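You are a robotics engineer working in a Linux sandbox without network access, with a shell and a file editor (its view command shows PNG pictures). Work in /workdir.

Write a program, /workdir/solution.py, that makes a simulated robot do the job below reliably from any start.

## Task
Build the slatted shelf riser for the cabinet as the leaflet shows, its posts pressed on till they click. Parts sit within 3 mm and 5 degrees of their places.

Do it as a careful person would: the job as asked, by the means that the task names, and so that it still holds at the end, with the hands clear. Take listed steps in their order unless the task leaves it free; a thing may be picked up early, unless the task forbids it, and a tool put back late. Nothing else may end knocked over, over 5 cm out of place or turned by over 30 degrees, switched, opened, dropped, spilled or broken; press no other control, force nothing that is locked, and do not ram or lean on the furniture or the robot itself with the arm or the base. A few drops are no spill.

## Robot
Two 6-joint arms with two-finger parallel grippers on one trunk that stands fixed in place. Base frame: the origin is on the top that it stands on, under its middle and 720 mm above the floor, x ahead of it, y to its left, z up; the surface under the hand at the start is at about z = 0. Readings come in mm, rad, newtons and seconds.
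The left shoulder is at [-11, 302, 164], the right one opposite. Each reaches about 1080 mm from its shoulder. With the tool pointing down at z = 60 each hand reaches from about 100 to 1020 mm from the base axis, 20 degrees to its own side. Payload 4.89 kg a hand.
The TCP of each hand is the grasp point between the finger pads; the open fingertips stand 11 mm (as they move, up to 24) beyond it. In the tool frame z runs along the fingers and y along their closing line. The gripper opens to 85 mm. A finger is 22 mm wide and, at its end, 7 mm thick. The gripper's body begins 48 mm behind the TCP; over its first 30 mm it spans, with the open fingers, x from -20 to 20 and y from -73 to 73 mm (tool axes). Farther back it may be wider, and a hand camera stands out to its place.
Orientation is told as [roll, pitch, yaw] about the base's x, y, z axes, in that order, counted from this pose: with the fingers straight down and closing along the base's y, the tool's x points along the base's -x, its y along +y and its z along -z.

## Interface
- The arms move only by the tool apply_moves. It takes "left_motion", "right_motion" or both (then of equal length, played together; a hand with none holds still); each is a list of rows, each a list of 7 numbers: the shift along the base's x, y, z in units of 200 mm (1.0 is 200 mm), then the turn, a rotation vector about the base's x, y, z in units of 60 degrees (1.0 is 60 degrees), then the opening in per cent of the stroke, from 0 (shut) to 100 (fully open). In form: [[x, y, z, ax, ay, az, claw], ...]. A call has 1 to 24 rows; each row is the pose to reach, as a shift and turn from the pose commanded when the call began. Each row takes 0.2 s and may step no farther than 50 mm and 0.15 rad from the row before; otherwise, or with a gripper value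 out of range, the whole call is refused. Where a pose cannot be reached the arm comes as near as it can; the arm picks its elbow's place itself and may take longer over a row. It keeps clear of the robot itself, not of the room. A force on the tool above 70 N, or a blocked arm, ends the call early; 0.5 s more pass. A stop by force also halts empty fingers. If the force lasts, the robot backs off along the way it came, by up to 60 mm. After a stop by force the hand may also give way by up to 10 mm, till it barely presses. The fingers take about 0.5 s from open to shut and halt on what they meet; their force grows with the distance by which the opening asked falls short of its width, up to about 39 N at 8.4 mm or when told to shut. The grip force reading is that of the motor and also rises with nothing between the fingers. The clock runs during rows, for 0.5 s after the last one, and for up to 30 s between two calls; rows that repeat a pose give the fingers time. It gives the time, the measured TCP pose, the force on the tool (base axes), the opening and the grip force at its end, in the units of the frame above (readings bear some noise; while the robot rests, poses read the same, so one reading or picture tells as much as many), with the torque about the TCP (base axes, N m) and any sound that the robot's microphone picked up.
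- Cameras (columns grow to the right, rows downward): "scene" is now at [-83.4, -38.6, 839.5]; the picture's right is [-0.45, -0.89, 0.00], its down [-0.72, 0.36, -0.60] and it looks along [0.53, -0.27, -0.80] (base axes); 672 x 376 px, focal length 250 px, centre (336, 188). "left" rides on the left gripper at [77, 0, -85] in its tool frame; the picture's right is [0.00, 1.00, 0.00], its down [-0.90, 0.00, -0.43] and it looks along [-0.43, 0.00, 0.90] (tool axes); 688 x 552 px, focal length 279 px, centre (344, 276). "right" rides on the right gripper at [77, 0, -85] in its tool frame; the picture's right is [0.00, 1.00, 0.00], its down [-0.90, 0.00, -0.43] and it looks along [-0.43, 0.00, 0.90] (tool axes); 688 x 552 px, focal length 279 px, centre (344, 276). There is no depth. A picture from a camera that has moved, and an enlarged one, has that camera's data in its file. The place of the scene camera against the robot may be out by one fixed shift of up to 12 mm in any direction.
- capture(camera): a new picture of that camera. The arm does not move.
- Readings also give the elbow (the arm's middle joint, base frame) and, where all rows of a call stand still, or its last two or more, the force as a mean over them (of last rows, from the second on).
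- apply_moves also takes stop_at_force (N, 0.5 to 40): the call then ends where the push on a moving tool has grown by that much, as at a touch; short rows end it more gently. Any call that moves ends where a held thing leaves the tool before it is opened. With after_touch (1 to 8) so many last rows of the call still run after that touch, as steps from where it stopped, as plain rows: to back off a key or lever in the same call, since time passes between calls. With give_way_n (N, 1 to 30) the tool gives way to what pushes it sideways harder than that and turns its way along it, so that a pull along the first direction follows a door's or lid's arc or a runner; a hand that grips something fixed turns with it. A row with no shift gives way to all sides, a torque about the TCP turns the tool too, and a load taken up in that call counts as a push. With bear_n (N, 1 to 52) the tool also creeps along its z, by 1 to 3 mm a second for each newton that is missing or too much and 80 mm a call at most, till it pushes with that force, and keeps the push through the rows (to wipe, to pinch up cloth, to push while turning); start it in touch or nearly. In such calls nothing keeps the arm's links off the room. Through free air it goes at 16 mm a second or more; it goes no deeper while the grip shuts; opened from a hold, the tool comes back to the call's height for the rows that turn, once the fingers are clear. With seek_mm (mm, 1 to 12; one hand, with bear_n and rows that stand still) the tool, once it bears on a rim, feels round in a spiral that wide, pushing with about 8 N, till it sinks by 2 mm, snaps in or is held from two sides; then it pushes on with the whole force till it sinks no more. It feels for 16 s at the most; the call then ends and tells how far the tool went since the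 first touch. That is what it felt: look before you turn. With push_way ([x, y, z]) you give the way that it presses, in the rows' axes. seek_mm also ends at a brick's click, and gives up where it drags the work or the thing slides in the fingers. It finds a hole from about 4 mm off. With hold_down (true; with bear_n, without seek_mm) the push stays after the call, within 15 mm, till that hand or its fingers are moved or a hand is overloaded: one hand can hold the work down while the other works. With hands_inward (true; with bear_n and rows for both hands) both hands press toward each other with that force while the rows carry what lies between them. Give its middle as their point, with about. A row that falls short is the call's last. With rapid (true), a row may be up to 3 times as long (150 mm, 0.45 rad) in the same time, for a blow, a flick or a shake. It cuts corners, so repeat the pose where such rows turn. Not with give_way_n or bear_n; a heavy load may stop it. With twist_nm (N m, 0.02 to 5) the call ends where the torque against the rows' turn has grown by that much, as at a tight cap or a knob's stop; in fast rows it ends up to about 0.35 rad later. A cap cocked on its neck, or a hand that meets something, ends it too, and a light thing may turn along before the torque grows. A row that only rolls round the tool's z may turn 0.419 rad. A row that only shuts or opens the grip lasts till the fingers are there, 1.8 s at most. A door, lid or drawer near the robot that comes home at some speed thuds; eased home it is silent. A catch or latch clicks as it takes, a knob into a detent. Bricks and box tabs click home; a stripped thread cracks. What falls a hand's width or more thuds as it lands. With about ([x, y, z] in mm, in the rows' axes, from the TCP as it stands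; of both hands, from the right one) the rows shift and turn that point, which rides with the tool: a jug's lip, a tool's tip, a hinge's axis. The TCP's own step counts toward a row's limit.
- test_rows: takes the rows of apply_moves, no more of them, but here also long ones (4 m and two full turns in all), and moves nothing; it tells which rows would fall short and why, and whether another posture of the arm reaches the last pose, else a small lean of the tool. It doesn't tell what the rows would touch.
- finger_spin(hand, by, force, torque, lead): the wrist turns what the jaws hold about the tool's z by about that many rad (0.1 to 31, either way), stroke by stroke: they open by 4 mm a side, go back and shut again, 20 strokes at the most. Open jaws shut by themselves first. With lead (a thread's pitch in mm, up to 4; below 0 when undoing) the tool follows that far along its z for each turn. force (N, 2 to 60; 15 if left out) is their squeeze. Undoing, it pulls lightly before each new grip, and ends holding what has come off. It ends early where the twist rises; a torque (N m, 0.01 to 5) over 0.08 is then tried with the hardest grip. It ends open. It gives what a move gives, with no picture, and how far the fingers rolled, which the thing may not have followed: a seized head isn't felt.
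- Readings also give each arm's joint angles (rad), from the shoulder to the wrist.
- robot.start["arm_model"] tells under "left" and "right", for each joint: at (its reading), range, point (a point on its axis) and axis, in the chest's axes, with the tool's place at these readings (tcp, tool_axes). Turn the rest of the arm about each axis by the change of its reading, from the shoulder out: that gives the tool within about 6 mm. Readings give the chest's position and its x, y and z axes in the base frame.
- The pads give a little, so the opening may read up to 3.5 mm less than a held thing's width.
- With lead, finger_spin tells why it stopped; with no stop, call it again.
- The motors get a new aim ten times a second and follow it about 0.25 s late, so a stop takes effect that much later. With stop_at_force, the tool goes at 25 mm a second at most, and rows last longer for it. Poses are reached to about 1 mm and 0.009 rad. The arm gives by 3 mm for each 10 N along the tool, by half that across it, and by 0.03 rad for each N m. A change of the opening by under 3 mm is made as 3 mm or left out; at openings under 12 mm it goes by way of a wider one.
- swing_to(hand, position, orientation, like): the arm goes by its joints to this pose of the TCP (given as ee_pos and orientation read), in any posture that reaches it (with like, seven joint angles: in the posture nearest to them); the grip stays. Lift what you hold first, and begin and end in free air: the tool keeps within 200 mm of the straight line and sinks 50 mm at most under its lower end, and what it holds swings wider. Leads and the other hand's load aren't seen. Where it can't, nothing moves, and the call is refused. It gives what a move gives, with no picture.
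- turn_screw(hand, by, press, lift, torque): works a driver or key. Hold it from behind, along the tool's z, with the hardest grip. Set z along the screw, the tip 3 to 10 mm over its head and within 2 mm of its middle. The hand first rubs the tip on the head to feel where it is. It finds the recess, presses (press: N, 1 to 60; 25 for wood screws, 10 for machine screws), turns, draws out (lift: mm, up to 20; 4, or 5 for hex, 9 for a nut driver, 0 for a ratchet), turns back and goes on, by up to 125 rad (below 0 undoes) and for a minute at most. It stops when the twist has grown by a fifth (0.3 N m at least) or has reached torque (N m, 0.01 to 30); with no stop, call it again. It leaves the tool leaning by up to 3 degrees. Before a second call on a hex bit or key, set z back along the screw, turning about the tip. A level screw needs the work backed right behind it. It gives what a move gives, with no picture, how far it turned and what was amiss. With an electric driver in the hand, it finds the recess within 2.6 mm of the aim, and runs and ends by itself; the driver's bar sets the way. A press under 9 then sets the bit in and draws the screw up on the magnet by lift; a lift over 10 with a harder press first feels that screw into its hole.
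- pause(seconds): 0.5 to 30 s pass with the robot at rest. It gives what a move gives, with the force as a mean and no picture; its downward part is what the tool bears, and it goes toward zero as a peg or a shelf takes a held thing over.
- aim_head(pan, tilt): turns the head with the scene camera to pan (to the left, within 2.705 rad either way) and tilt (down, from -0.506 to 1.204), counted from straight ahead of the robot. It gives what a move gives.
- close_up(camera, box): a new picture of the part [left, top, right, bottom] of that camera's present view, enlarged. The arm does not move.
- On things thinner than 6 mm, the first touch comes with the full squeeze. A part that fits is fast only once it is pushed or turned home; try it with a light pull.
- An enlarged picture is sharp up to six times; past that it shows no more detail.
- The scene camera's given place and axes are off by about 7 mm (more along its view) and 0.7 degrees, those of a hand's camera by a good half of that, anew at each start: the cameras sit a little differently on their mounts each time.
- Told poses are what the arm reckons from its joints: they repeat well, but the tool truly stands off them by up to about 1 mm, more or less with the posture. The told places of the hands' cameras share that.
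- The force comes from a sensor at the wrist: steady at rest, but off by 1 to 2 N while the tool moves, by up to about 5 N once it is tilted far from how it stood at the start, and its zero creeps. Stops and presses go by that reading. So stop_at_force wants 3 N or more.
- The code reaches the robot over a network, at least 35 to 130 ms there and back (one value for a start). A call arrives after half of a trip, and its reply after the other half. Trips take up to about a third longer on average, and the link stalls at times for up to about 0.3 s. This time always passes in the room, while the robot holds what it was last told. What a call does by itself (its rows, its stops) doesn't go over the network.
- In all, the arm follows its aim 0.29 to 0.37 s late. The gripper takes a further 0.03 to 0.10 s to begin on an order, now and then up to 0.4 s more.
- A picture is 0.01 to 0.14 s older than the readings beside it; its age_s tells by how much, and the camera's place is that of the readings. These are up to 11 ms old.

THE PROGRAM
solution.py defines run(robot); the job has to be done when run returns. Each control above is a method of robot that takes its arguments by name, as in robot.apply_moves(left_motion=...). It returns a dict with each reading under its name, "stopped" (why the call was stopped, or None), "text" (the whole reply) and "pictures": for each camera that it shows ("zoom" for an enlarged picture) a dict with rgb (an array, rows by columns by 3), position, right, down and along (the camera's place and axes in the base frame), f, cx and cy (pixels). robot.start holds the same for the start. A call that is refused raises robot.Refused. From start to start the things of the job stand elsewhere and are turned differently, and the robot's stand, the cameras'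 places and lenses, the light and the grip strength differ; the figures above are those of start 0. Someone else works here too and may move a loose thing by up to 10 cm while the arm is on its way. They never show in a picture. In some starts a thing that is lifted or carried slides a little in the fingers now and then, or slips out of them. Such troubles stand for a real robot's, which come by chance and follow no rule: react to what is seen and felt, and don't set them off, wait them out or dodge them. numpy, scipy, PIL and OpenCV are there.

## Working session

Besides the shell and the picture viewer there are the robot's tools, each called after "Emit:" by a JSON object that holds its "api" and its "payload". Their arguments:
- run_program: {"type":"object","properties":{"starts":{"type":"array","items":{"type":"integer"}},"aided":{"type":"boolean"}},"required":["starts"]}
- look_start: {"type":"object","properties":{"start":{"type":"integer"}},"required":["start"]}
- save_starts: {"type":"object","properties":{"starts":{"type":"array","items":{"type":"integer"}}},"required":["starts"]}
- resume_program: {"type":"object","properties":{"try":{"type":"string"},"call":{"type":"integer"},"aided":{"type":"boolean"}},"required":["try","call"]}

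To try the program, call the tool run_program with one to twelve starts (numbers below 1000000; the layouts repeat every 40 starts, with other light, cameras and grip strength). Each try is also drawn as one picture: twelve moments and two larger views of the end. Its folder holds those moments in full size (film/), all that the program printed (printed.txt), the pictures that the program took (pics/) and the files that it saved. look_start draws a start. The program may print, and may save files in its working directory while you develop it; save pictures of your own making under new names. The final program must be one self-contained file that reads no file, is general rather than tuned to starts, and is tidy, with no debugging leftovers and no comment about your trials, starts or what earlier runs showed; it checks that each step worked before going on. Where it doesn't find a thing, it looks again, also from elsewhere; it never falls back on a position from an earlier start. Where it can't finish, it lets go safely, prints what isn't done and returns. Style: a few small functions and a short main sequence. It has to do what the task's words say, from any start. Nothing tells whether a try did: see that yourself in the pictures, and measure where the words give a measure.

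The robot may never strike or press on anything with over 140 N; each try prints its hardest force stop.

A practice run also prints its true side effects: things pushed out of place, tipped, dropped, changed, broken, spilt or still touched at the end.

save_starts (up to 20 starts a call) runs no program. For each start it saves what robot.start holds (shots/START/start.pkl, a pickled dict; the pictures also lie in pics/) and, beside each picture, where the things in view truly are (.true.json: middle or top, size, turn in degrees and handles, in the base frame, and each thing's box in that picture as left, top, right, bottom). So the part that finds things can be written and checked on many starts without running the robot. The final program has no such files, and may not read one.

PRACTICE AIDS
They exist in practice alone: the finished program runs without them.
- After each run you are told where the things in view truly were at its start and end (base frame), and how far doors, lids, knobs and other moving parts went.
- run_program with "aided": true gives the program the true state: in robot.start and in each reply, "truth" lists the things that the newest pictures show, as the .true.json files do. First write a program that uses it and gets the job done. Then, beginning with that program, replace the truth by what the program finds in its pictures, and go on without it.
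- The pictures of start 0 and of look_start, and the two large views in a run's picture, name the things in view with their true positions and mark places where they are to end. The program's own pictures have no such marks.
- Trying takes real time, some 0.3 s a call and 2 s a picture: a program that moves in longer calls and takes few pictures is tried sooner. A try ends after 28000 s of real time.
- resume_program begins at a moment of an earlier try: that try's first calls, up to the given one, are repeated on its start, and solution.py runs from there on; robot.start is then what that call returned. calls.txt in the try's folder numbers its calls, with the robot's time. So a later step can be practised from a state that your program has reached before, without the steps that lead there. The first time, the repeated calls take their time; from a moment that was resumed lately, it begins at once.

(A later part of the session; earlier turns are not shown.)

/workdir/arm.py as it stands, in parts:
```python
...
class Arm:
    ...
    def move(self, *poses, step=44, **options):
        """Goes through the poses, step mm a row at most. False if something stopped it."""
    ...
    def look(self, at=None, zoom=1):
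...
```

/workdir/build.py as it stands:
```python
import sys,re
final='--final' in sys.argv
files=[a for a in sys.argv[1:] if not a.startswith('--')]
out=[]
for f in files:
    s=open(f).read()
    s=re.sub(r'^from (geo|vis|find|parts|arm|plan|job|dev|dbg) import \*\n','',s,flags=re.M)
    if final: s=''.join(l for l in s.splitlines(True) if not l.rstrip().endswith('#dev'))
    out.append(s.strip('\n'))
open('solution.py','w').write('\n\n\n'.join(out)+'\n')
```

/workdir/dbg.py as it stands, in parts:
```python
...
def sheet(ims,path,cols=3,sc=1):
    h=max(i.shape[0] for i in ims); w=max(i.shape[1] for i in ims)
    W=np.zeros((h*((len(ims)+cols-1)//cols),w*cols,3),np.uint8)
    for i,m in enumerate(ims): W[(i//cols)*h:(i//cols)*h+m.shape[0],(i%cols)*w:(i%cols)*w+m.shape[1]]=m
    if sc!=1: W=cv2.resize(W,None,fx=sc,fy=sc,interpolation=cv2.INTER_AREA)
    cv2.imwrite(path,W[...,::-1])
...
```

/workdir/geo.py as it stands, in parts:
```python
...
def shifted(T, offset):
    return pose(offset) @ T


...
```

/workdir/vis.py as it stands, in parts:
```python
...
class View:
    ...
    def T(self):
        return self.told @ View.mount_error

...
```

View /tmp/o.png

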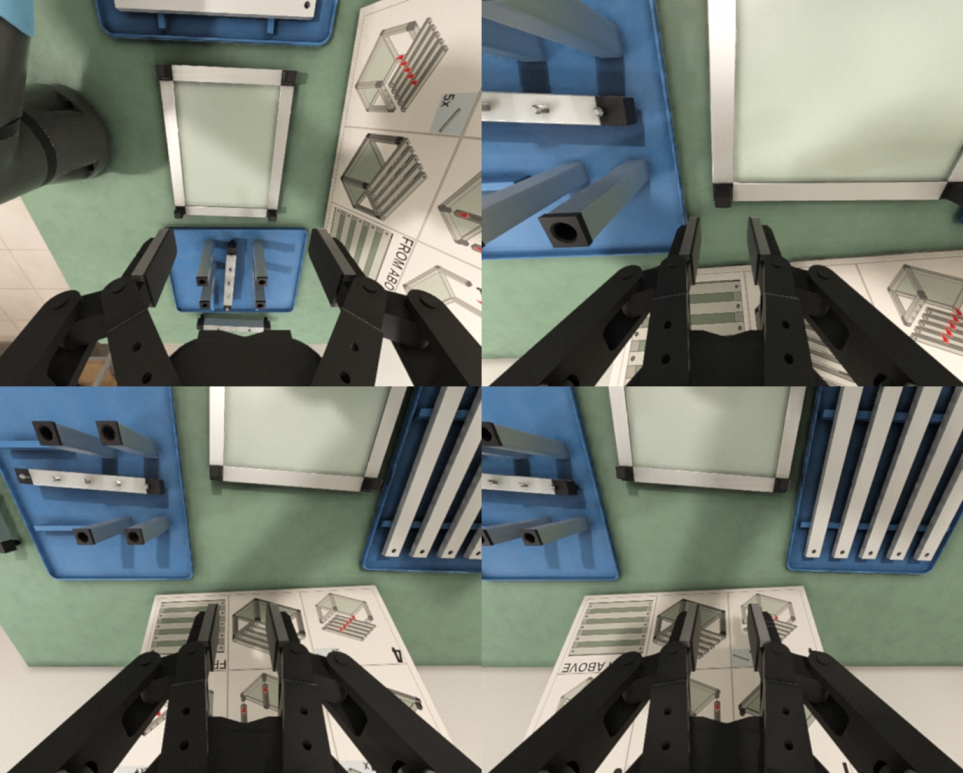

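```bash
cd /workdir; grep -v "^  [rl] .*[0-9] $" runs/013_start18/log.txt | cut -c1-200 | awk '/=====/{n++} n<1' | head -60; grep -v "^  [rl] " runs/013_start18/log.txt | cut -c1-200 | awk '/=====/{n++} n>=1' | head -120 | grep -v "^in hand"
```

```text
frame 0.83 [305.67 -475.87 0. 8.95 -0. 0.]
frame 0.77 [304.99 -472.01 0.01 9.04 -0. -0.]
frame 0.77 [304.99 -472.01 0.01 9.04 -0. -0.]
mount [3.3 -0.92 0.57 0.29 0.07 -0.]
fixed [array([462., -472., 0.]), array([280., -744., 177.]), array([282., -180., 6.])] [[40. 221.5 141.]]
loose post[333,-658,53,-2,0,0](0.79,0.7) post[234,-655,53,86,0,0](0.72,0.7) post[231,-715,53,88,0,0](0.69,0.6) post[331,-718,53,87,0,0](0.8,0.5) slat[273,-84,18,5,0,2](0.91,0.0) slat[277,-131,18,5,0,2
slide: radius 123.0 margin 24.0 -> 209.0 8.0 80.0 [52. -20. 0.]
FAILED the frame has moved
frame 0.25 [303.12 -460.24 -0.11 8.98 -0.01 0.]
frame 0.77 [300.23 -441.5 -0.12 9.05 -0.01 0.01]
fixed [array([462., -472., 0.]), array([280., -744., 177.]), array([282., -180., 6.])] [[40. 221.5 141.]]
loose post[333,-658,53,87,0,0](0.78,0.8) post[234,-655,53,86,0,0](0.68,0.8) post[231,-715,53,87,0,0](0.62,0.8) post[331,-718,53,-3,0,0](0.72,0.7) slat[277,-131,19,5,0,2](0.98,0.0) slat[273,-84,19,5,0,
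slide: radius 126.0 margin 26.0 -> 208.0 9.0 80.0 [56. -48. 0.]
  r t=81.5/241 to [395.9 -339.7 42.9 9. -0. 0.] e [-0. -0.2 -0.5 -0.1 0.1 0.1] F [0.3 -0.3 -0.2] gap 31.7 {'stop_at_force': 6} 
  r t=85.7/259 to [339.9 -324.8 42.9 34. -0. 0.] e [25.5 -1.5 0.3 0.7 -0.7 -11.] F [-1.3 0.8 -0.3] gap 16.1 {'stop_at_force': 20} {'stopped': 'touch'}
frame 0.73 [293.71 -442.48 -0.02 19.35 -0.01 0.]
slide: radius 103.0 margin 15.0 -> 210.0 7.0 70.0 [64. -48. 0.]
  r t=101.3/306 to [369.6 -325.2 43. 19.3 -0. 0.] e [0.7 -0.4 0.1 0.1 0.2 -0.2] F [0.2 0.4 0.5] gap 32.4 {'stop_at_force': 6} 
  r t=104.6/317 to [321. -324.1 43. 44.3 -0. -0.] e [42.5 3.2 0.6 0.7 -0.7 -21.7] F [-4.8 1.6 3.] gap 15.1 {'stop_at_force': 20} {'stopped': 'touch'}
frame 0.73 [294.08 -440.09 -0.01 21.46 -0.01 0.]
slide: radius 102.0 margin 10.0 -> 207.0 8.0 70.0 [60. -48. 0.]
  r t=120.5/369 to [365.6 -320.1 43. 21.5 -0. 0.] e [0.2 0.1 -0.3 -0.1 -0.1 0.1] F [0. 0.2 0.] gap 31.7 {'stop_at_force': 6} 
  r t=123.5/380 to [316.2 -321.1 43. 46.5 -0. -0.] e [46.9 3.5 -0.4 0.5 -0.4 -23.5] F [-0.6 3.9 0.] gap 15.1 {'stop_at_force': 20} {'stopped': 'touch'}
frame 0.73 [295.04 -438.45 0.03 22.39 -0.01 0.]
slide: radius 102.0 margin 7.0 -> 202.0 11.0 65.0 [56. -52. 0.]
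  r t=138.8/426 to [364.6 -317.3 43.1 22.4 -0. 0.] e [0.2 0.1 0.2 -0.2 0.1 0.4] F [0.4 0.6 0.1] gap 31.7 {'stop_at_force': 6} 
  r t=141.9/440 to [306.9 -323.2 43. 47.4 -0. -0.] e [54.2 8.6 0.2 0.5 -0.5 -23.4] F [-4.6 2.9 1.9] gap 15.1 {'stop_at_force': 20} {'stopped': 'touch'}
frame 0.75 [295.45 -436.26 0.18 23.45 -0.01 0.]
slide: radius 102.0 margin 3.0 -> 207.0 8.0 65.0 [60. -56. 0.]
  r t=158.0/494 to [362.8 -313.8 43.2 23.4 -0. 0.] e [0.3 0.1 -0.1 -0.1 -0.1 0.] F [-0.4 0.2 0.1] gap 31.7 {'stop_at_force': 6} 
  r t=161.1/508 to [312.8 -320.9 43.2 48.4 -0. -0.] e [47. 8.4 -0.2 0.9 -1. -23.6] F [-4.5 2.2 1.3] gap 15.1 {'stop_at_force': 20} {'stopped': 'touch'}
frame 0.72 [295.94 -434.77 -0.01 24.13 -0.01 0.]
slide: radius 102.0 margin 0.0 -> 208.0 9.0 65.0 [60. -56. 0.]
  r t=176.7/556 to [361.8 -311.6 43. 24.1 -0. 0.] e [0.8 -0.1 0.5 -0. 0. 0.2] F [0.3 0.2 -0.1] gap 31.7 {'stop_at_force': 6} 
  r t=179.6/570 to [303.6 -323.3 43. 49.1 -0. -0.] e [56.2 11.9 0.9 0.1 -0.1 -24.4] F [-1.7 -1.4 0.1] gap 15.1 {'stop_at_force': 20} {'stopped': 'touch'}
frame 0.73 [298.1 -433.66 0.07 24.43 -0.01 0.]
slide: radius 104.0 margin -2.0 -> 210.0 7.0 65.0 [60. -56. 0.]
  r t=195.3/621 to [363.4 -310.1 43.1 24.4 -0. 0.] e [-0. 0. 0.5 0.1 0.2 0.] F [0.3 0.4 0.3] gap 31.7 {'stop_at_force': 6} 
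  r t=198.5/637 to [313. -322.1 43.1 49.4 -0. -0.] e [44.5 11.8 0.7 0.3 -0.8 -21.8] F [-6.7 -1.8 5.6] gap 15.6 {'stop_at_force': 20} {'stopped': 'touch'}
frame 0.74 [298.98 -433.79 0.16 25.86 -0.01 0.]
slide: radius 103.0 margin -4.0 -> 206.0 8.0 65.0 [56. -52. 0.]
  r t=214.8/680 to [361.1 -308.7 43.2 25.9 -0. 0.] e [0.4 -0.3 0.4 0.2 0.1 0.3] F [0.2 0.2 0.2] gap 31.7 {'stop_at_force': 6} 
  r t=217.8/691 to [302.4 -322.1 43.2 50.9 -0. -0.] e [55.5 13.4 0.4 0.5 -0.2 -23.6] F [-4.8 0.5 0.6] gap 15.1 {'stop_at_force': 20} {'stopped': 'touch'}
frame 0.7 [301. -432.98 -0. 26.63 -0.01 0.]
slide: radius 105.0 margin -6.0 -> 205.0 9.0 65.0 [52. -52. 0.]
  r t=234.4/732 to [361.4 -307. 43. 26.6 -0. 0.] e [0.3 0.1 0.4 -0.2 0.1 -0.2] F [0. 0.4 -0.3] gap 31.7 {'stop_at_force': 6} 
  r t=237.5/745 to [302.5 -321.3 43. 51.6 -0. -0.] e [54.1 14.4 0.5 0.5 -0.4 -23.4] F [-5. -0.3 1.4] gap 15.1 {'stop_at_force': 20} {'stopped': 'touch'}
frame 0.74 [302.26 -432.38 0.05 27.81 -0.01 -0.]
slide: radius 105.0 margin -8.0 -> 206.0 8.0 60.0 [52. -60. 0.]
  r t=254.8/785 to [360.1 -305.2 43.1 -62.2 -0. 0.] e [0.4 0.1 0.2 0.1 0.1 -0.1] F [0.2 0.3 0.1] gap 31.7 {'stop_at_force': 6} 
  r t=257.7/797 to [300.9 -320.7 43.1 -37.2 -0. 0.] e [56.1 17.8 -0.1 0.4 -0.4 -23.5] F [-2.3 4.3 6.2] gap 15.1 {'stop_at_force': 20} {'stopped': 'touch'}
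frame 0.74 [302.15 -431.06 0.04 29.01 -0.01 -0.]
===== post [440.24 -452.25 66.56]
plan post 3 -5.1 grip [0. 0. 40. -90. 0. 0.] 34 pick [233. -655. 93. -4. -0. 0.] put [440. -452. 107. 29. -0. -0.]
take 0.95 [(20, 20), (56, 58)] [-0.12 -0.02 -0. 0.04 -0.01 0.97]
frame near 0.77 [-0. 0.01 -0.06] [0.16 -0.37 -0.29] -0.23
lined up 0 [0.54 0.28]
lowered [0.06 0.88]
pressed 1 [0.38 -0.72]
===== post [357.63 -302.99 66.27]
plan post 3 -5.1 grip [0. 0. 40. -90. 0. 0.] 34 pick [231. -715. 93. -3. -0. -0.] put [358. -303. 106. 29. 0. 0.]
take 0.93 [(20, 20), (55, 58)] [0.25 0.33 0. 0.01 -0.22 0.31]
frame near 0.78 [0. 0.01 0.04] [0.24 0.24 -0.12] -0.34
lined up 0 [0.43 -0.1]
lowered [0.47 1.2]
pressed 2 [0.26 -0.5]
===== post [247.45 -559.44 66.17]
plan post 3 -5.1 grip [0. 0. 40. -90. 0. 0.] 34 pick [333. -658. 93. -3. -0. 0.] put [247. -559. 106. 29. 0. 0.]
take 0.92 [(20, 20), (54, 58)] [-0.54 -0.18 -0.01 -0.01 0.18 0.83]
frame near 0.89 [0.01 -0.01 -0.1] [-0.79 0.4 -0.07] -0.39
lined up 0 [0.34 -0.06]
lowered [0.39 0.94]
pressed 3 [0.29 -0.36]
===== post [164.04 -409.32 66.12]
plan post 3 0.9 grip [16. 0. 41. 0. 45. 0.] 34 pick [347. -719. 94. -3. 45. 1.] put [178. -401. 108. 29. 45. 0.]
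take 0.86 [(10, 10), (59, 68)] [-0.18 -0.7 0. -0.41 0.03 0.52]
frame near 0.69 [-0. -0. -0.06] [-0.03 0.64 -0.09] -0.48
lined up 5 [1.16 -0.44]
lowered [0.8 23.82]
frame near 0.74 [0. 0. -0.04] [-0.01 -0.13 0.12] -0.35
lined up 1 [0.47 0.13]
lowered [2.16 23.97]
frame near 0.71 [-0. 0. -0.02] [0.09 -0.02 0.04] -0.32
lined up 0 [0.25 0.61]
lowered [1.54 23.44]
frame near 0.76 [0. -0. -0.01] [0.04 0.1 -0.18] -0.5
lined up 0 [0.25 -0.34]
lowered [1.55 23.52]
frame near 0.82 [0. -0. -0.08] [-0.11 0.03 -0.05] -0.54
lined up 2 [0.68 0.04]
lowered [0.8 23.5]
frame near 0.79 [-0. 0. 0.07] [-0.16 -0.14 0.18] -0.37
lined up 0 [0.49 0.05]
lowered [2.44 23.17]
FAILED the post does not go onto its seat
frame 0.76 [302.16 -430.76 -0.33 28.9 -0.03 0.01]
fixed [array([462., -472., 0.]), array([280., -746., 177.]), array([278., -170., 6.])] [[40. 221.5 141.]]
loose post[145,-1136,77,64,9,1](0.5,0.2) slat[273,-122,19,6,0,3](0.98,0.0) slat[268,-75,19,6,0,2](0.84,0.0) slat[278,-169,19,6,0,1](0.98,0.0) slat[288,-263,19,6,0,1](0.84,0.0) slat[283,-216,19,6,0,1](
===== post [164.08 -409.34 66.14]
loose rail[253,-890,27,122,-3,4](0.71,1.1)
frame 0.73 [302.24 -430.79 -0.1 28.88 -0.02 0.]
fixed [array([462., -472., 0.]), array([280., -744., 177.]), array([278., -170., 6.])] [[40. 221.5 141.]]
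loose post[139,-1132,76,27,6,-3](0.51,0.1) slat[273,-122,19,6,0,3](0.97,0.0) slat[268,-76,19,6,0,2](0.84,0.0) slat[278,-169,19,6,0,1](0.98,0.0) slat[288,-263,19,6,0,1](0.84,0.0) slat[283,-216,19,6,0,1
loose post[270,-735,13,160,-90,-143](0.8,0.1)
NO PLAN post [270.35 -735.39 12.86 159.52 -89.85 -143.17]
frame 0.71 [302.42 -430.68 -0.41 28.83 -0.03 -0.01]
fixed [array([462., -472., 0.]), array([280., -746., 177.]), array([278., -170., 6.])] [[40. 221.5 141.]]
loose slat[268,-76,19,6,0,2](0.87,0.0) slat[274,-122,19,6,0,1](0.91,0.0) slat[278,-169,19,6,0,0](0.93,0.0) slat[288,-263,18,6,0,-1](0.91,0.0) slat[283,-216,18,6,0,-1](0.89,0.0) rail[253,-890,28,122,-3
FAILED there is no post that the hand can take
frame 0.73 [302.15 -430.82 -0.11 28.88 -0.01 0.01]
fixed [array([462., -472., 0.]), array([280., -746., 177.]), array([278., -170., 6.])] [[40. 221.5 141.]]
loose post[140,-1131,76,29,6,-2](0.52,0.1) slat[273,-122,18,6,0,3](0.97,0.0) slat[278,-169,19,6,0,1](0.94,0.0) slat[268,-76,19,6,0,2](0.84,0.0) slat[288,-263,19,6,0,0](0.81,0.0) slat[283,-216,19,6,0,1
===== post [164.08 -409.35 66.37]
loose post[270,-736,13,130,-90,-113](0.87,0.1)
NO PLAN post [270.11 -735.74 13.35 129.63 -89.8 -113.23]
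frame 0.7 [302.21 -430.64 -0.17 28.87 -0.01 0.]
fixed [array([462., -472., 0.]), array([280., -746., 177.]), array([280., -170., 6.])] [[40. 221.5 141.]]
loose post[274,-1143,81,72,0,1](0.44,0.2) slat[274,-122,19,6,0,3](0.98,0.0) slat[278,-169,19,6,0,1](0.97,0.0) slat[268,-76,19,6,0,2](0.84,0.0) slat[288,-263,19,6,0,1](0.8,0.0) slat[284,-216,19,6,0,1](
loose post[270,-736,13,112,-90,-96](0.91,0.1)
NO PLAN post [270.07 -735.83 13.05 111.9 -89.52 -95.66]
frame 0.72 [302.35 -430.61 -0.44 28.83 -0.03 0.01]
fixed [array([462., -472., 0.]), array([280., -746., 177.]), array([278., -170., 6.])] [[40. 221.5 141.]]
loose slat[268,-76,19,6,0,2](0.87,0.0) slat[273,-122,19,6,0,1](0.89,0.0) slat[278,-169,19,6,0,0](0.93,0.0) slat[288,-263,18,6,0,-1](0.87,0.0) slat[283,-216,19,6,0,-1](0.88,0.0) rail[253,-890,28,122,-3
FAILED there is no post that the hand can take
frame 0.74 [302.22 -430.73 -0.13 28.88 -0.02 0.]
fixed [array([462., -472., 0.]), array([280., -746., 177.]), array([278., -170., 6.])] [[40. 221.5 141.]]
loose post[149,-1127,71,56,-5,1](0.49,0.1) slat[273,-122,19,6,0,2](0.97,0.0) slat[278,-169,19,6,0,1](0.88,0.0) slat[268,-76,19,6,0,2](0.84,0.0) slat[288,-263,19,6,0,1](0.81,0.0) slat[283,-216,19,6,0,1
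===== post [164.14 -409.24 66.33]
loose post[270,-736,13,147,-90,-131](0.8,0.1)
NO PLAN post [270.06 -735.88 13.15 147.1 -89.78 -130.78]
frame 0.73 [302.19 -430.79 -0.14 28.86 -0.02 -0.]
fixed [array([462., -472., 0.]), array([280., -746., 177.]), array([278., -170., 6.])] [[40. 221.5 141.]]
loose post[272,-1145,77,38,-3,-3](0.43,0.2) slat[273,-122,18,6,0,3](0.98,0.0) slat[268,-75,18,6,0,2](0.85,0.0) slat[278,-169,19,6,0,1](0.95,0.0) slat[288,-263,19,6,0,1](0.84,0.0) slat[283,-216,19,6,0,
loose rail[253,-890,27,122,-3,4](0.7,1.0)
frame 0.71 [302.39 -430.57 -0.56 28.81 -0.04 -0.]
fixed [array([462., -472., 0.]), array([280., -746., 177.]), array([278., -170., 6.])] [[40. 221.5 141.]]
loose post[238,-865,29,177,85,55](0.59,0.2) slat[268,-75,18,6,0,2](0.87,0.0) slat[274,-122,19,6,0,1](0.9,0.0) slat[278,-169,18,6,0,0](0.92,0.0) slat[288,-263,18,6,0,-1](0.9,0.0) slat[283,-216,18,6,0,0
loose post[238,-865,28,170,85,48](0.47,0.1)
NO PLAN post [237.81 -864.72 28.24 170.11 84.81 47.97]
FAILED there is no post that the hand can take
frame 0.76 [302.27 -430.7 -0.34 28.86 -0.02 0.01]
fixed [array([462., -472., 0.]), array([280., -746., 177.]), array([278., -170., 6.])] [[40. 221.5 141.]]
loose post[140,-1131,76,29,5,-2](0.52,0.1) slat[273,-122,19,6,0,3](0.98,0.0) slat[278,-169,19,6,0,1](0.98,0.0) slat[268,-75,19,6,0,2](0.85,0.0) slat[288,-263,19,6,0,1](0.84,0.0) slat[283,-216,19,6,0,1
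===== post [164.21 -409.17 66.14]
loose post[270,-735,13,149,-90,-133](0.87,0.1)
NO PLAN post [270.37 -735.2 12.91 149.03 -89.83 -132.74]
frame 0.72 [302.25 -430.67 -0.31 28.86 -0.02 0.02]
fixed [array([462., -472., 0.]), array([280., -746., 177.]), array([278., -170., 6.])] [[40. 221.5 141.]]
loose slat[273,-122,19,6,0,2](0.98,0.0) slat[278,-169,19,6,0,2](0.98,0.0) slat[268,-76,19,6,0,2](0.84,0.0) slat[288,-263,19,6,0,1](0.82,0.0) slat[284,-216,19,6,0,2](0.79,0.0) rail[279,-782,30,-2,0,0](
frame 0.71 [302.36 -430.59 -0.4 28.82 -0.03 -0.]
fixed [array([462., -472., 0.]), array([280., -746., 177.]), array([278., -170., 6.])] [[40. 221.5 141.]]
loose post[238,-865,29,178,85,56](0.62,0.1) slat[268,-76,19,6,0,2](0.86,0.0) slat[273,-122,19,6,0,1](0.92,0.0) slat[278,-169,19,6,0,1](0.93,0.0) slat[288,-263,18,6,0,-1](0.9,0.0) slat[283,-216,18,6,0,
loose post[238,-865,30,-175,86,63](0.58,0.3)
NO PLAN post [237.88 -864.92 30.1 -175.31 86.08 62.88]
```

View /workdir/runs/013_start18/film.png

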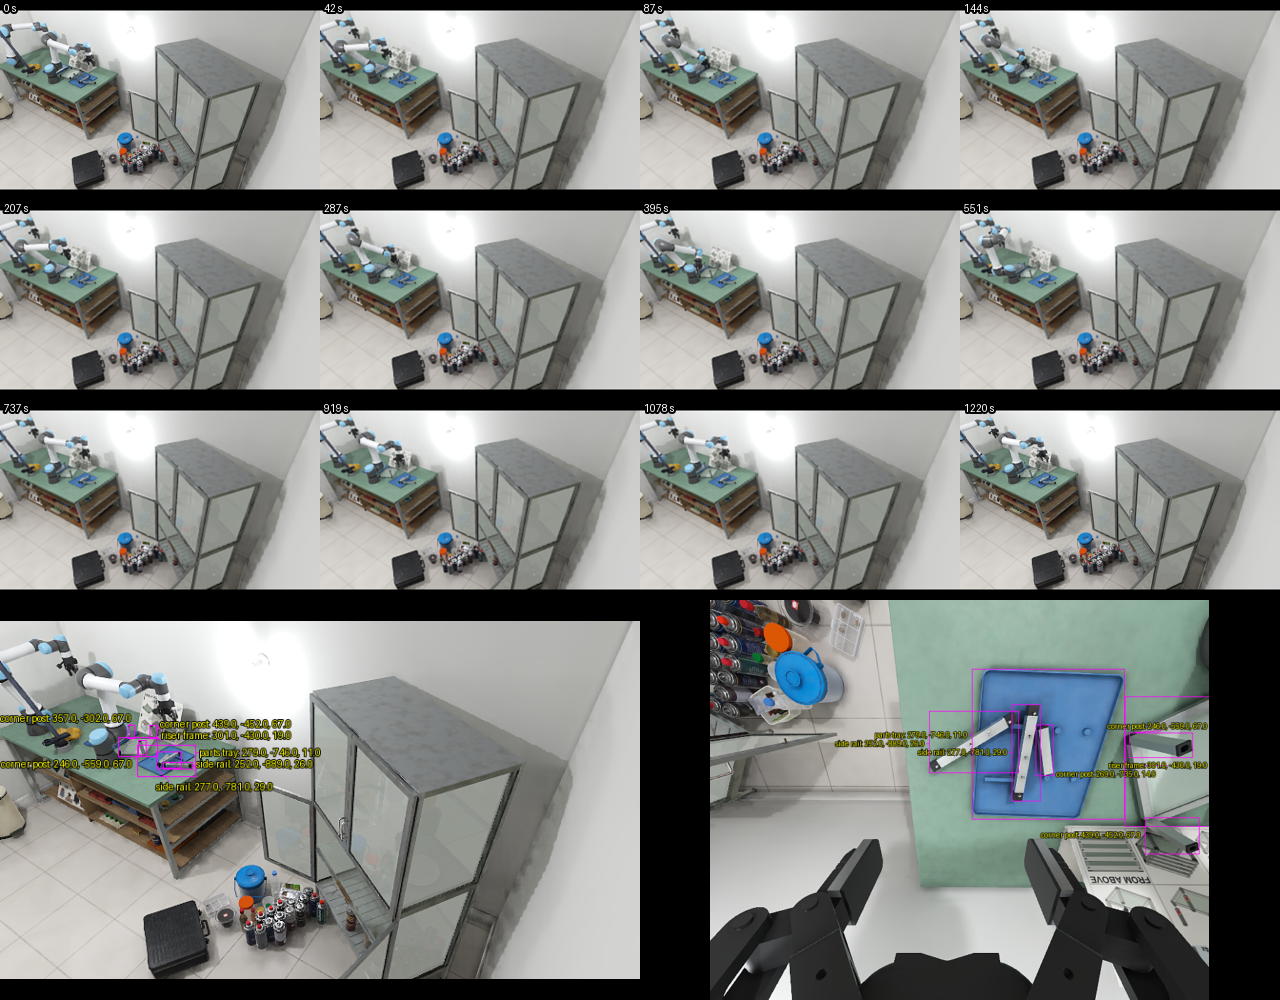

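```bash
cd /workdir; grep -rh "changed by as much" runs/*/log.txt runs/*/printed.txt | head -3 | cut -c1-600; grep -n "apply_moves" runs/013_start22/calls.txt | awk '$2>92 && $2<101'; cat exp2.py
```

```text
  r t=117.6 to [ 488.3 -563.8  108.    -1.2   -0.5    0. ] err [-0.56  0.02 18.57 -0.22 -0.22  0.13] F [0.  0.1 0.7] gap 19.1 {'stop_at_force': 5} {'stopped': "stopped in row 6 (right hand): the force on the tool changed by as much as was asked; the commanded pose now lies on the row's line, as far along as the tool got", 'stopped in row 6 (right hand)': "the force on the tool changed by as much as was asked; the commanded pose now lies on the row's line, as far along as the tool got"}
  r t=91.1 to [473.9 -573.4 103.1 1.9 -0.1 0.3] e [0.5 0.4 4.1 -0. 0. -0.] F [-0.8 0.5 1.] gap 19.1 {'stop_at_force': 6} {'stopped': 'stopped in row 14 (right hand): the force on the tool changed by as much as was asked; the commanded pose now ', 'stopped in row 14 (right hand)': "the force on the tool changed by as much as was asked; the commanded pose now lies on the row's line, as far a"}
  r t=144.8 to [467.5 -352.2 103.7 1.9 -0.3 -0.2] e [0.1 -0.1 3.2 0. -0. 0.] F [0.2 0.8 1.1] gap 19.1 {'stop_at_force': 6} {'stopped': 'stopped in row 15 (right hand): the force on the tool changed by as much as was asked; the commanded pose now ', 'stopped in row 15 (right hand)': "the force on the tool changed by as much as was asked; the commanded pose now lies on the row's line, as far a"}
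51:51 93.2 s apply_moves
53:53 96.3 s apply_moves
54:54 97.8 s apply_moves
55:55 99.2 s apply_moves
56:56 100.7 s apply_moves
def run(robot):
    a=Arm(robot,'right')
    a.move(shifted(a.T,[0,0,330-a.T[2,3]]),pose([420,-500,250])@DOWN)
    T0=a.T
    for ax,st,n in ((0,0.25,9),(1,0.25,9),(2,0.25,9),(5,0.15,8),(4,0.15,8),(0,-0.25,6)):
        out=[]
        for k in range(n):
            t=np.zeros(6); t[ax]=st
            a.read(robot.apply_moves(right_motion=[[*t[:3]/200,*t[3:]/60,100]]*2))
            out.append(np.r_[a.T[:3,3]-T0[:3,3],to_twist(a.T@inv(T0))[3:]])
        log(ax,st); log(np.array(out).T.round(1))
    out=[]
    for k in range(8):
        a.read(robot.apply_moves(right_motion=[[0,0,-(i+1)*2/200,0,0,0,100] for i in range(5)]))
        out.append(np.r_[a.T[:3,3]-T0[:3,3],to_twist(a.T@inv(T0))[3:]])
    log(np.array(out).T.round(1))
```

```bash
cd /workdir; cat > exp3.py <<'E'
def run(robot):
    print([k for k in robot.start if not k.startswith(('left','right'))])
    robot.start.setdefault("arm_model",{"right":{"point":[[60,-420,0]]}})
    a=Arm(robot,'right'); a.opening=0
    T0=a.T
    for k in range(8):
        a.move(shifted(T0,(3*(k+1),0,0)),step=1.6)
        print(a.T[:3,3],a.force,a.reply['right_wrist_torque'],a.gap,a.reply['stopped'])
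    a.look()
    for k in range(3):
        a.move(shifted(a.T,(25,0,0)),step=5,stop_at_force=20)
        print(a.T[:3,3],a.force,a.reply['right_wrist_torque'],a.gap,a.reply['stopped'])
    a.look()
    print(a.reply['text'])
E
python3 build.py geo.py vis.py find.py parts.py dev.py arm.py exp3.py
```

```text
(no output)
```

Emit:
{"api": "resume_program", "payload": {"try": "013_start22", "call": 54}}

```text
start 22: the program ran to its end; ended at 116 s after 13 calls; force stops 0; side effects: riser frame is still touched; picture: runs/014_start22/film.png
truly, at the start (base frame, mm): riser frame middle [331.0, -446.0, 19.0], turned -92.0 degrees; side rail middle [330.0, -719.0, 26.0], turned 176.0 degrees; side rail middle [337.0, -893.0, 22.0], turned -94.0 degrees; slat middle [329.0, -71.0, 19.0], turned -2.0 degrees; slat middle [328.0, -118.0, 19.0], turned -2.0 degrees; slat middle [326.0, -165.0, 19.0], turned -2.0 degrees; slat middle [324.0, -212.0, 19.0], turned -2.0 degrees; slat middle [323.0, -259.0, 19.0], turned -2.0 degrees; corner post middle [290.0, -640.0, 54.0], turned -90.0 degrees; corner post middle [290.0, -700.0, 54.0], turned -90.0 degrees; corner post middle [390.0, -640.0, 54.0], turned -90.0 degrees; corner post middle [390.0, -700.0, 54.0], turned -90.0 degrees; parts tray middle [340.0, -730.0, 11.0], turned -90.0 degrees; parts tray middle [326.0, -165.0, 7.0], turned -92.0 degrees; yellow t-shirt middle [182.0, 150.0, 22.0], its own corners (two of the hem, then the upper outer ends) [[131.0, 127.0, 3.0], [186.0, 156.0, 2.0], [214.0, 88.0, 1.0], [138.0, 265.0, 1.0]], the middle of its top edge [227.0, 185.0, 2.0], 22% lying open
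truly, at the end (base frame, mm): riser frame middle [339.0, -430.0, 19.0], turned -95.0 degrees; side rail middle [330.0, -719.0, 26.0], turned 176.0 degrees; side rail middle [337.0, -893.0, 22.0], turned -94.0 degrees; slat middle [329.0, -71.0, 19.0], turned -2.0 degrees; slat middle [328.0, -118.0, 19.0], turned -2.0 degrees; slat middle [326.0, -165.0, 19.0], turned -2.0 degrees; slat middle [324.0, -212.0, 19.0], turned -2.0 degrees; slat middle [323.0, -259.0, 19.0], turned -2.0 degrees; corner post middle [290.0, -640.0, 54.0], turned -90.0 degrees; corner post middle [290.0, -700.0, 54.0], turned -90.0 degrees; corner post middle [390.0, -640.0, 54.0], turned -90.0 degrees; corner post middle [390.0, -700.0, 54.0], turned -90.0 degrees; parts tray middle [326.0, -165.0, 7.0], turned -92.0 degrees; leaflet middle [613.0, -466.0, 133.0], turned -87.0 degrees; parts tray middle [340.0, -730.0, 11.0], turned -90.0 degrees; yellow t-shirt middle [182.0, 150.0, 22.0], its own corners (two of the hem, then the upper outer ends) [[131.0, 127.0, 3.0], [186.0, 156.0, 2.0], [214.0, 88.0, 1.0], [138.0, 265.0, 1.0]], the middle of its top edge [227.0, 185.0, 2.0], 22% lying open
truly, parts that move: spice box left front ear turns from 90 (shut) to 0 (open) degrees: -0 at the start, -0 to -0 on the way, -0 at the end; spice box left back ear turns from 90 (shut) to 0 (open) degrees: 0 at the start, 0 to 0 on the way, 0 at the end; spice box left side turns from 90 (shut) to 0 (open) degrees: -0 at the start, -0 to -0 on the way, -0 at the end
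['stopped', 'text', 'time_s', 'chest position', 'chest axes', 'pictures', 'arm_model']
[ 338.6 -327.5   41.9] [-6.2 -1.4  3. ] [0.16, -0.07, 0.02] 14.8 None
[ 341.7 -328.1   42. ] [-5.7 -1.2  2.8] [0.25, 0.01, -0.32] 15.2 None
[ 344.2 -327.4   42. ] [-5.  -1.1  2.4] [0.33, 0.2, -0.35] 15.2 None
[ 348.  -328.3   41.8] [-3.9  2.3  0.7] [0.03, -0.02, -0.56] 15.2 None
[ 350.6 -328.7   41.7] [-3.5  0.3  0.1] [0.05, -0.15, -0.5] 15.2 None
[ 354.4 -327.1   41.8] [-1.9 -0.9  0.1] [0.05, -0.08, -0.24] 15.2 None
[ 356.3 -327.7   42.4] [-2.3 -1.5 -0.1] [0.12, -0.07, -0.16] 15.2 None
[ 359.6 -328.    42.4] [-1.9 -0.4  0.2] [0.13, 0.04, -0.4] 15.2 None
[ 385.02 -328.32   42.62] [-2.5  0.5  0.6] [0.13, -0.19, -0.4] 15.2 None
[ 410.32 -328.02   42.22] [-2.   1.   0.3] [-0.02, 0.04, -0.42] 15.2 None
[ 435.22 -328.22   42.72] [-1.7  0.5  0. ] [0.12, -0.14, -0.31] 15.2 None
time_s: 115.5
left_ee_pos: [419.7, 300.5, 350.2]
left_orientation: [0.0, 0.0, 0.0]
left_contact_force: [-0.1, -0.9, -0.5]
left_wrist_torque: [0.12, -0.02, -0.03]
left_finger_gap: 85.1
left_finger_force: 0.1
left_joint angles: [-0.04, -0.326, 0.0, 1.833, 1.506, 1.571, -0.038]
left_elbow: [-76.2, 408.1, 567.1]
right_ee_pos: [435.0, -328.1, 42.7]
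right_orientation: [-0.004, -0.002, -0.08]
right_contact_force: [-1.7, 0.5, 0.0]
right_wrist_torque: [0.12, -0.14, -0.31]
right_finger_gap: 15.2
right_finger_force: 39.7
right_joint angles: [-0.112, 0.035, 0.0, 2.424, 2.461, 1.574, -0.033]
right_elbow: [75.1, -415.0, 589.1]
right joints allow a turn about the tool's z of: [2.967, -2.967]
chest position: [0.1, -0.1, 164.1]
chest axes: [[1.0, 0.0, 0.0], [0.0, 1.0, 0.0], [0.0, 0.0, 1.0]]
```

```bash
cd /workdir; python3 show.py 013_start2 19 7
```

```text
(no output)
```

View /tmp/o.png

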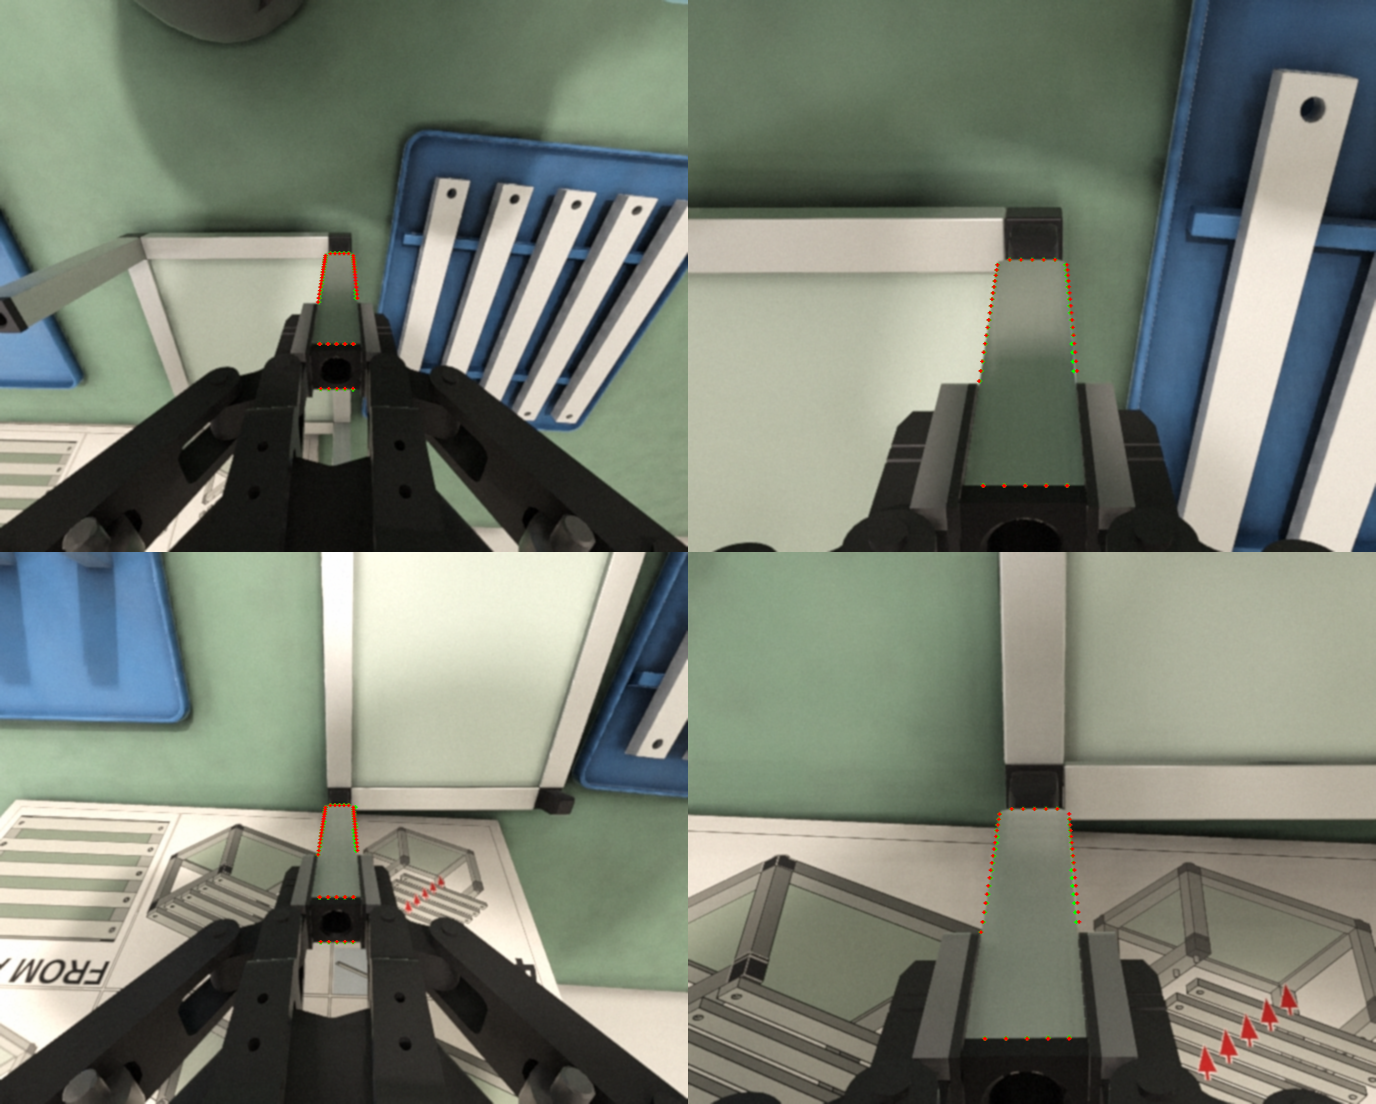

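```bash
cd /workdir; python3 - <<'E'
from dbg import *
ims=[cv2.cvtColor(cv2.imread(f'runs/013_start{s}/free.png'),cv2.COLOR_BGR2RGB) for s in (7,18,2,16,37,22)]
for im in ims:
    for y in range(-1100,350,100): cv2.line(im,(0,749-(y+1150)//2),(8,749-(y+1150)//2),(255,0,0))
    cv2.line(im,(0,749-75),(380,749-75),(255,0,0))
sheet(ims,'/tmp/o.png',6,0.6)
E
grep -h "^check" runs/013*/log.txt | awk '{print $2}' | sort | head -5 | tr '\n' ' '; grep -h "^take" runs/013*/log.txt | awk '{print $2}' | sort | head -5 | tr '\n' ' ';  grep -h "^frame near" runs/013*/log.txt | awk '{print $3}' | sort | head -5 | tr '\n' ' '
```

```text
0.56 0.65 0.65 0.65 0.66 0.38 0.56 0.6 0.62 0.63 0.57 0.61 0.61 0.62 0.63 
```

View /tmp/o.png

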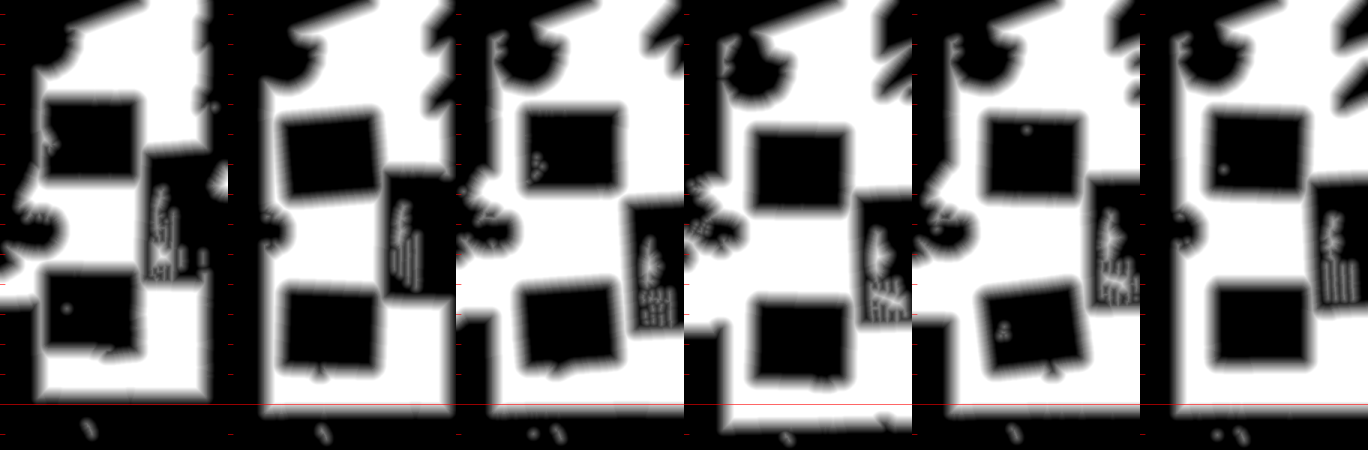

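```bash
cd /workdir; grep -n "" runs/013_start18/log.txt | awk -F: '/FAILED the post does/{n=$1} n&&$1<n+6' | cut -c1-220;  awk '/plan post 3 0.9/{p=1} p' runs/013_start18/log.txt | head -50 | grep "^in hand\|^  r.*stop_at\|gap 1[0-9]" | cut -c1-200 | head -30
```

```text
249:FAILED the post does not go onto its seat
250:  r t=424.1/1378 to [346. -720.2 117. -3.4 46.5 -1.3] e [0. 0.6 -0.2 -0. -0.2 0.] F [-0.4 -2.4 0.8] gap 18.7 
251:  r t=426.9/1389 to [346. -719.5 84.7 -3.4 46.3 -1.3] e [0. -0.5 -0.2 0. 0.1 0.] F [0. -2.1 0.9] gap 18.7 {'stop_at_force': 5} 
252:  r t=428.6/1394 to [346. -720. 84.5 -3.3 46.4 -1.3] e [0. 0. 0. 0. -0. 0.] F [-0.3 -2.2 1.2] gap 29.3 
253:  r t=431.4/1401 to [385.8 -721.1 227.9 -3.3 46.4 -1.3] e [0.1 0.3 -0.1 -0. -0.1 0.1] F [-0.4 -2.2 0.9] gap 29.3 
254:  r t=434.4/1408 to [340. -850. 320. 0. 8. 0.] e [-0.4 -0.3 0.7 -0.1 0.2 0.1] F [-0.7 -0.1 0.] gap 85.2 
  r t=374.4/1180 to [347.2 -719.5 94.2 -2.5 45. 0.] e [-0.2 0.2 0.4 -0. -0.2 0.] F [-0.4 -2.3 1.5] gap 34.3 {'stop_at_force': 6} 
  r t=376.0/1186 to [347. -719.2 94.7 -2.5 44.8 -0.] e [0.1 -0.1 0.1 -0. -0.1 -0.1] F [-0.3 -2.4 1.9] gap 19.2 
  r t=377.7/1192 to [347.1 -719.3 114.8 -2.6 44.7 0.] e [-0.1 0.2 -0.4 0.1 0.1 0.] F [-0.5 -2.3 0.5] gap 19.2 
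  r t=382.1/1209 to [178.3 -401.4 144.6 28.9 45. 0.] e [3.1 0.4 7.8 -0.3 1. 0.] F [4.9 2.8 31.6] gap 18.7 
in hand 0.29 [(0, 4), (25, 62)] [0.22 0.27 0.09 -0.22 -0.53 -0.19]
in hand 0.57 [(2, 4), (47, 60)] [4.51 -0.4 -6.99 0.19 -0.92 0.1]
  r t=384.0/1219 to [176.4 -401.4 124.4 29. 45.9 0.3] e [-0. -0.9 -0.7 -0.6 -0.2 0.3] F [7. -2.5 28.4] gap 18.7 
  r t=385.2/1222 to [176.4 -401.4 124.4 29. 45.9 0.3] e [0.1 -1.2 -0.6 -0.2 -0.1 0.2] F [5.9 -5.6 25.5] gap 18.7 
  r t=386.4/1227 to [176.4 -401.4 124.4 29. 45.9 0.3] e [-0. -0.6 -0.7 -0.7 -0.1 0.2] F [6.1 -10.4 25.] gap 19.2 
  r t=387.8/1233 to [176.4 -401.4 124.4 29. 45.9 0.3] e [-0.1 -0.8 -0.5 0.1 -0.3 0.2] F [6.8 -11.9 21.4] gap 19.2 
  r t=389.0/1239 to [176.4 -401.4 124.4 29. 45.9 0.3] e [0.1 -0.5 -0.7 -0.2 0. -0.1] F [8.1 -13.5 20.] gap 19.2 
  r t=390.4/1244 to [176.4 -401.4 124.4 29. 45.9 0.3] e [-0.6 0.6 -0.4 0.3 -0. 0.] F [6.9 -11.8 16.6] gap 19.2 
  r t=391.6/1250 to [175.8 -400.8 96.9 29.3 45.7 0.7] e [0.6 0.1 26.8 -0.2 0.1 0.1] F [3.4 -2.6 3.8] gap 19.2 {'stop_at_force': 6} {'stopped': 'touch'}
  r t=393.2/1257 to [176.4 -401.4 136.4 29. 45.9 0.3] e [-0. -0.2 0.4 0.2 0.2 0.] F [1. -1.9 0.2] gap 18.7 
in hand 0.39 [(1, 4), (24, 64)] [0.02 0.75 -0.01 -0.33 -0.46 -0.22]
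in hand 0.29 [(0, 4), (31, 94)] [0.34 0.53 0.18 -0.29 -2.78 -0.21]
  r t=394.9/1266 to [176.8 -402.1 124.5 28.6 46.4 -0.3] e [-1.1 0.3 0.2 -0.2 -0.1 -0.] F [0.9 -2.6 0.6] gap 18.7 
  r t=396.1/1270 to [176.8 -402.1 124.5 28.6 46.4 -0.3] e [0.2 -0.1 0.1 -0.2 -0.1 -0.] F [0.6 -2.3 0.4] gap 18.7 
  r t=397.3/1276 to [177. -402.2 97. 28.4 46.4 -0.5] e [0.9 -0.9 26.9 -0.3 0. 0.3] F [2. -3.3 2.3] gap 18.7 {'stop_at_force': 6} {'stopped': 'touch'}
  r t=399.0/1283 to [176.8 -402.1 136.5 28.6 46.4 -0.3] e [-0.9 0.5 -0.9 0.8 -0.1 -0.3] F [1.4 -2.1 0.3] gap 18.7 
in hand 0.43 [(1, 4), (31, 64)] [0.04 0.3 0.12 -0.25 -0.23 -0.22]
in hand 0.19 [(0, 0), (2, 18)] [-0.38 -0. -3.49 -0. 3.82 0.]
  r t=400.6/1291 to [178.4 -402.4 124.6 28.3 46.6 -0.7] e [0.2 0.3 0.6 -0. 0.1 0.2] F [1.2 -2.4 0.8] gap 18.7 
  r t=401.9/1296 to [178.7 -402.1 97.1 28.5 46.7 -0.7] e [0.1 -0.6 26.4 -0.1 0.1 0.] F [1.3 -3.2 1.4] gap 18.7 {'stop_at_force': 6} {'stopped': 'touch'}
  r t=403.5/1303 to [177.1 -402.4 136.6 28.3 46.6 -0.7] e [-0.2 0.5 0.1 0. -0. -0.2] F [1. -2.5 0.6] gap 18.7 
in hand 0.43 [(1, 4), (30, 62)] [0.21 0.12 0.43 -0.16 -0.17 -0.15]
in hand 0.43 [(1, 4), (37, 84)] [0.34 0.19 -0.28 -0.16 -2.82 -0.14]
  r t=405.2/1311 to [176.3 -402.2 124.5 28.1 46.8 -1.1] e [-0.3 -0.5 -0.3 0.3 -0.1 -0.2] F [1.1 -2.2 0.5] gap 18.7 
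  r t=406.5/1317 to [176. -402.7 97.1 28.1 46.6 -0.7] e [0.3 -0.2 26.5 -0.2 0.2 0.] F [0.9 -3.5 2.5] gap 18.7 {'stop_at_force': 6} {'stopped': 'touch'}
  r t=408.1/1324 to [177.6 -402.2 136.5 28.1 46.8 -1.1] e [0.3 0.1 -0.1 -0. -0.4 0.3] F [0.6 -2.4 0.3] gap 18.7 
```

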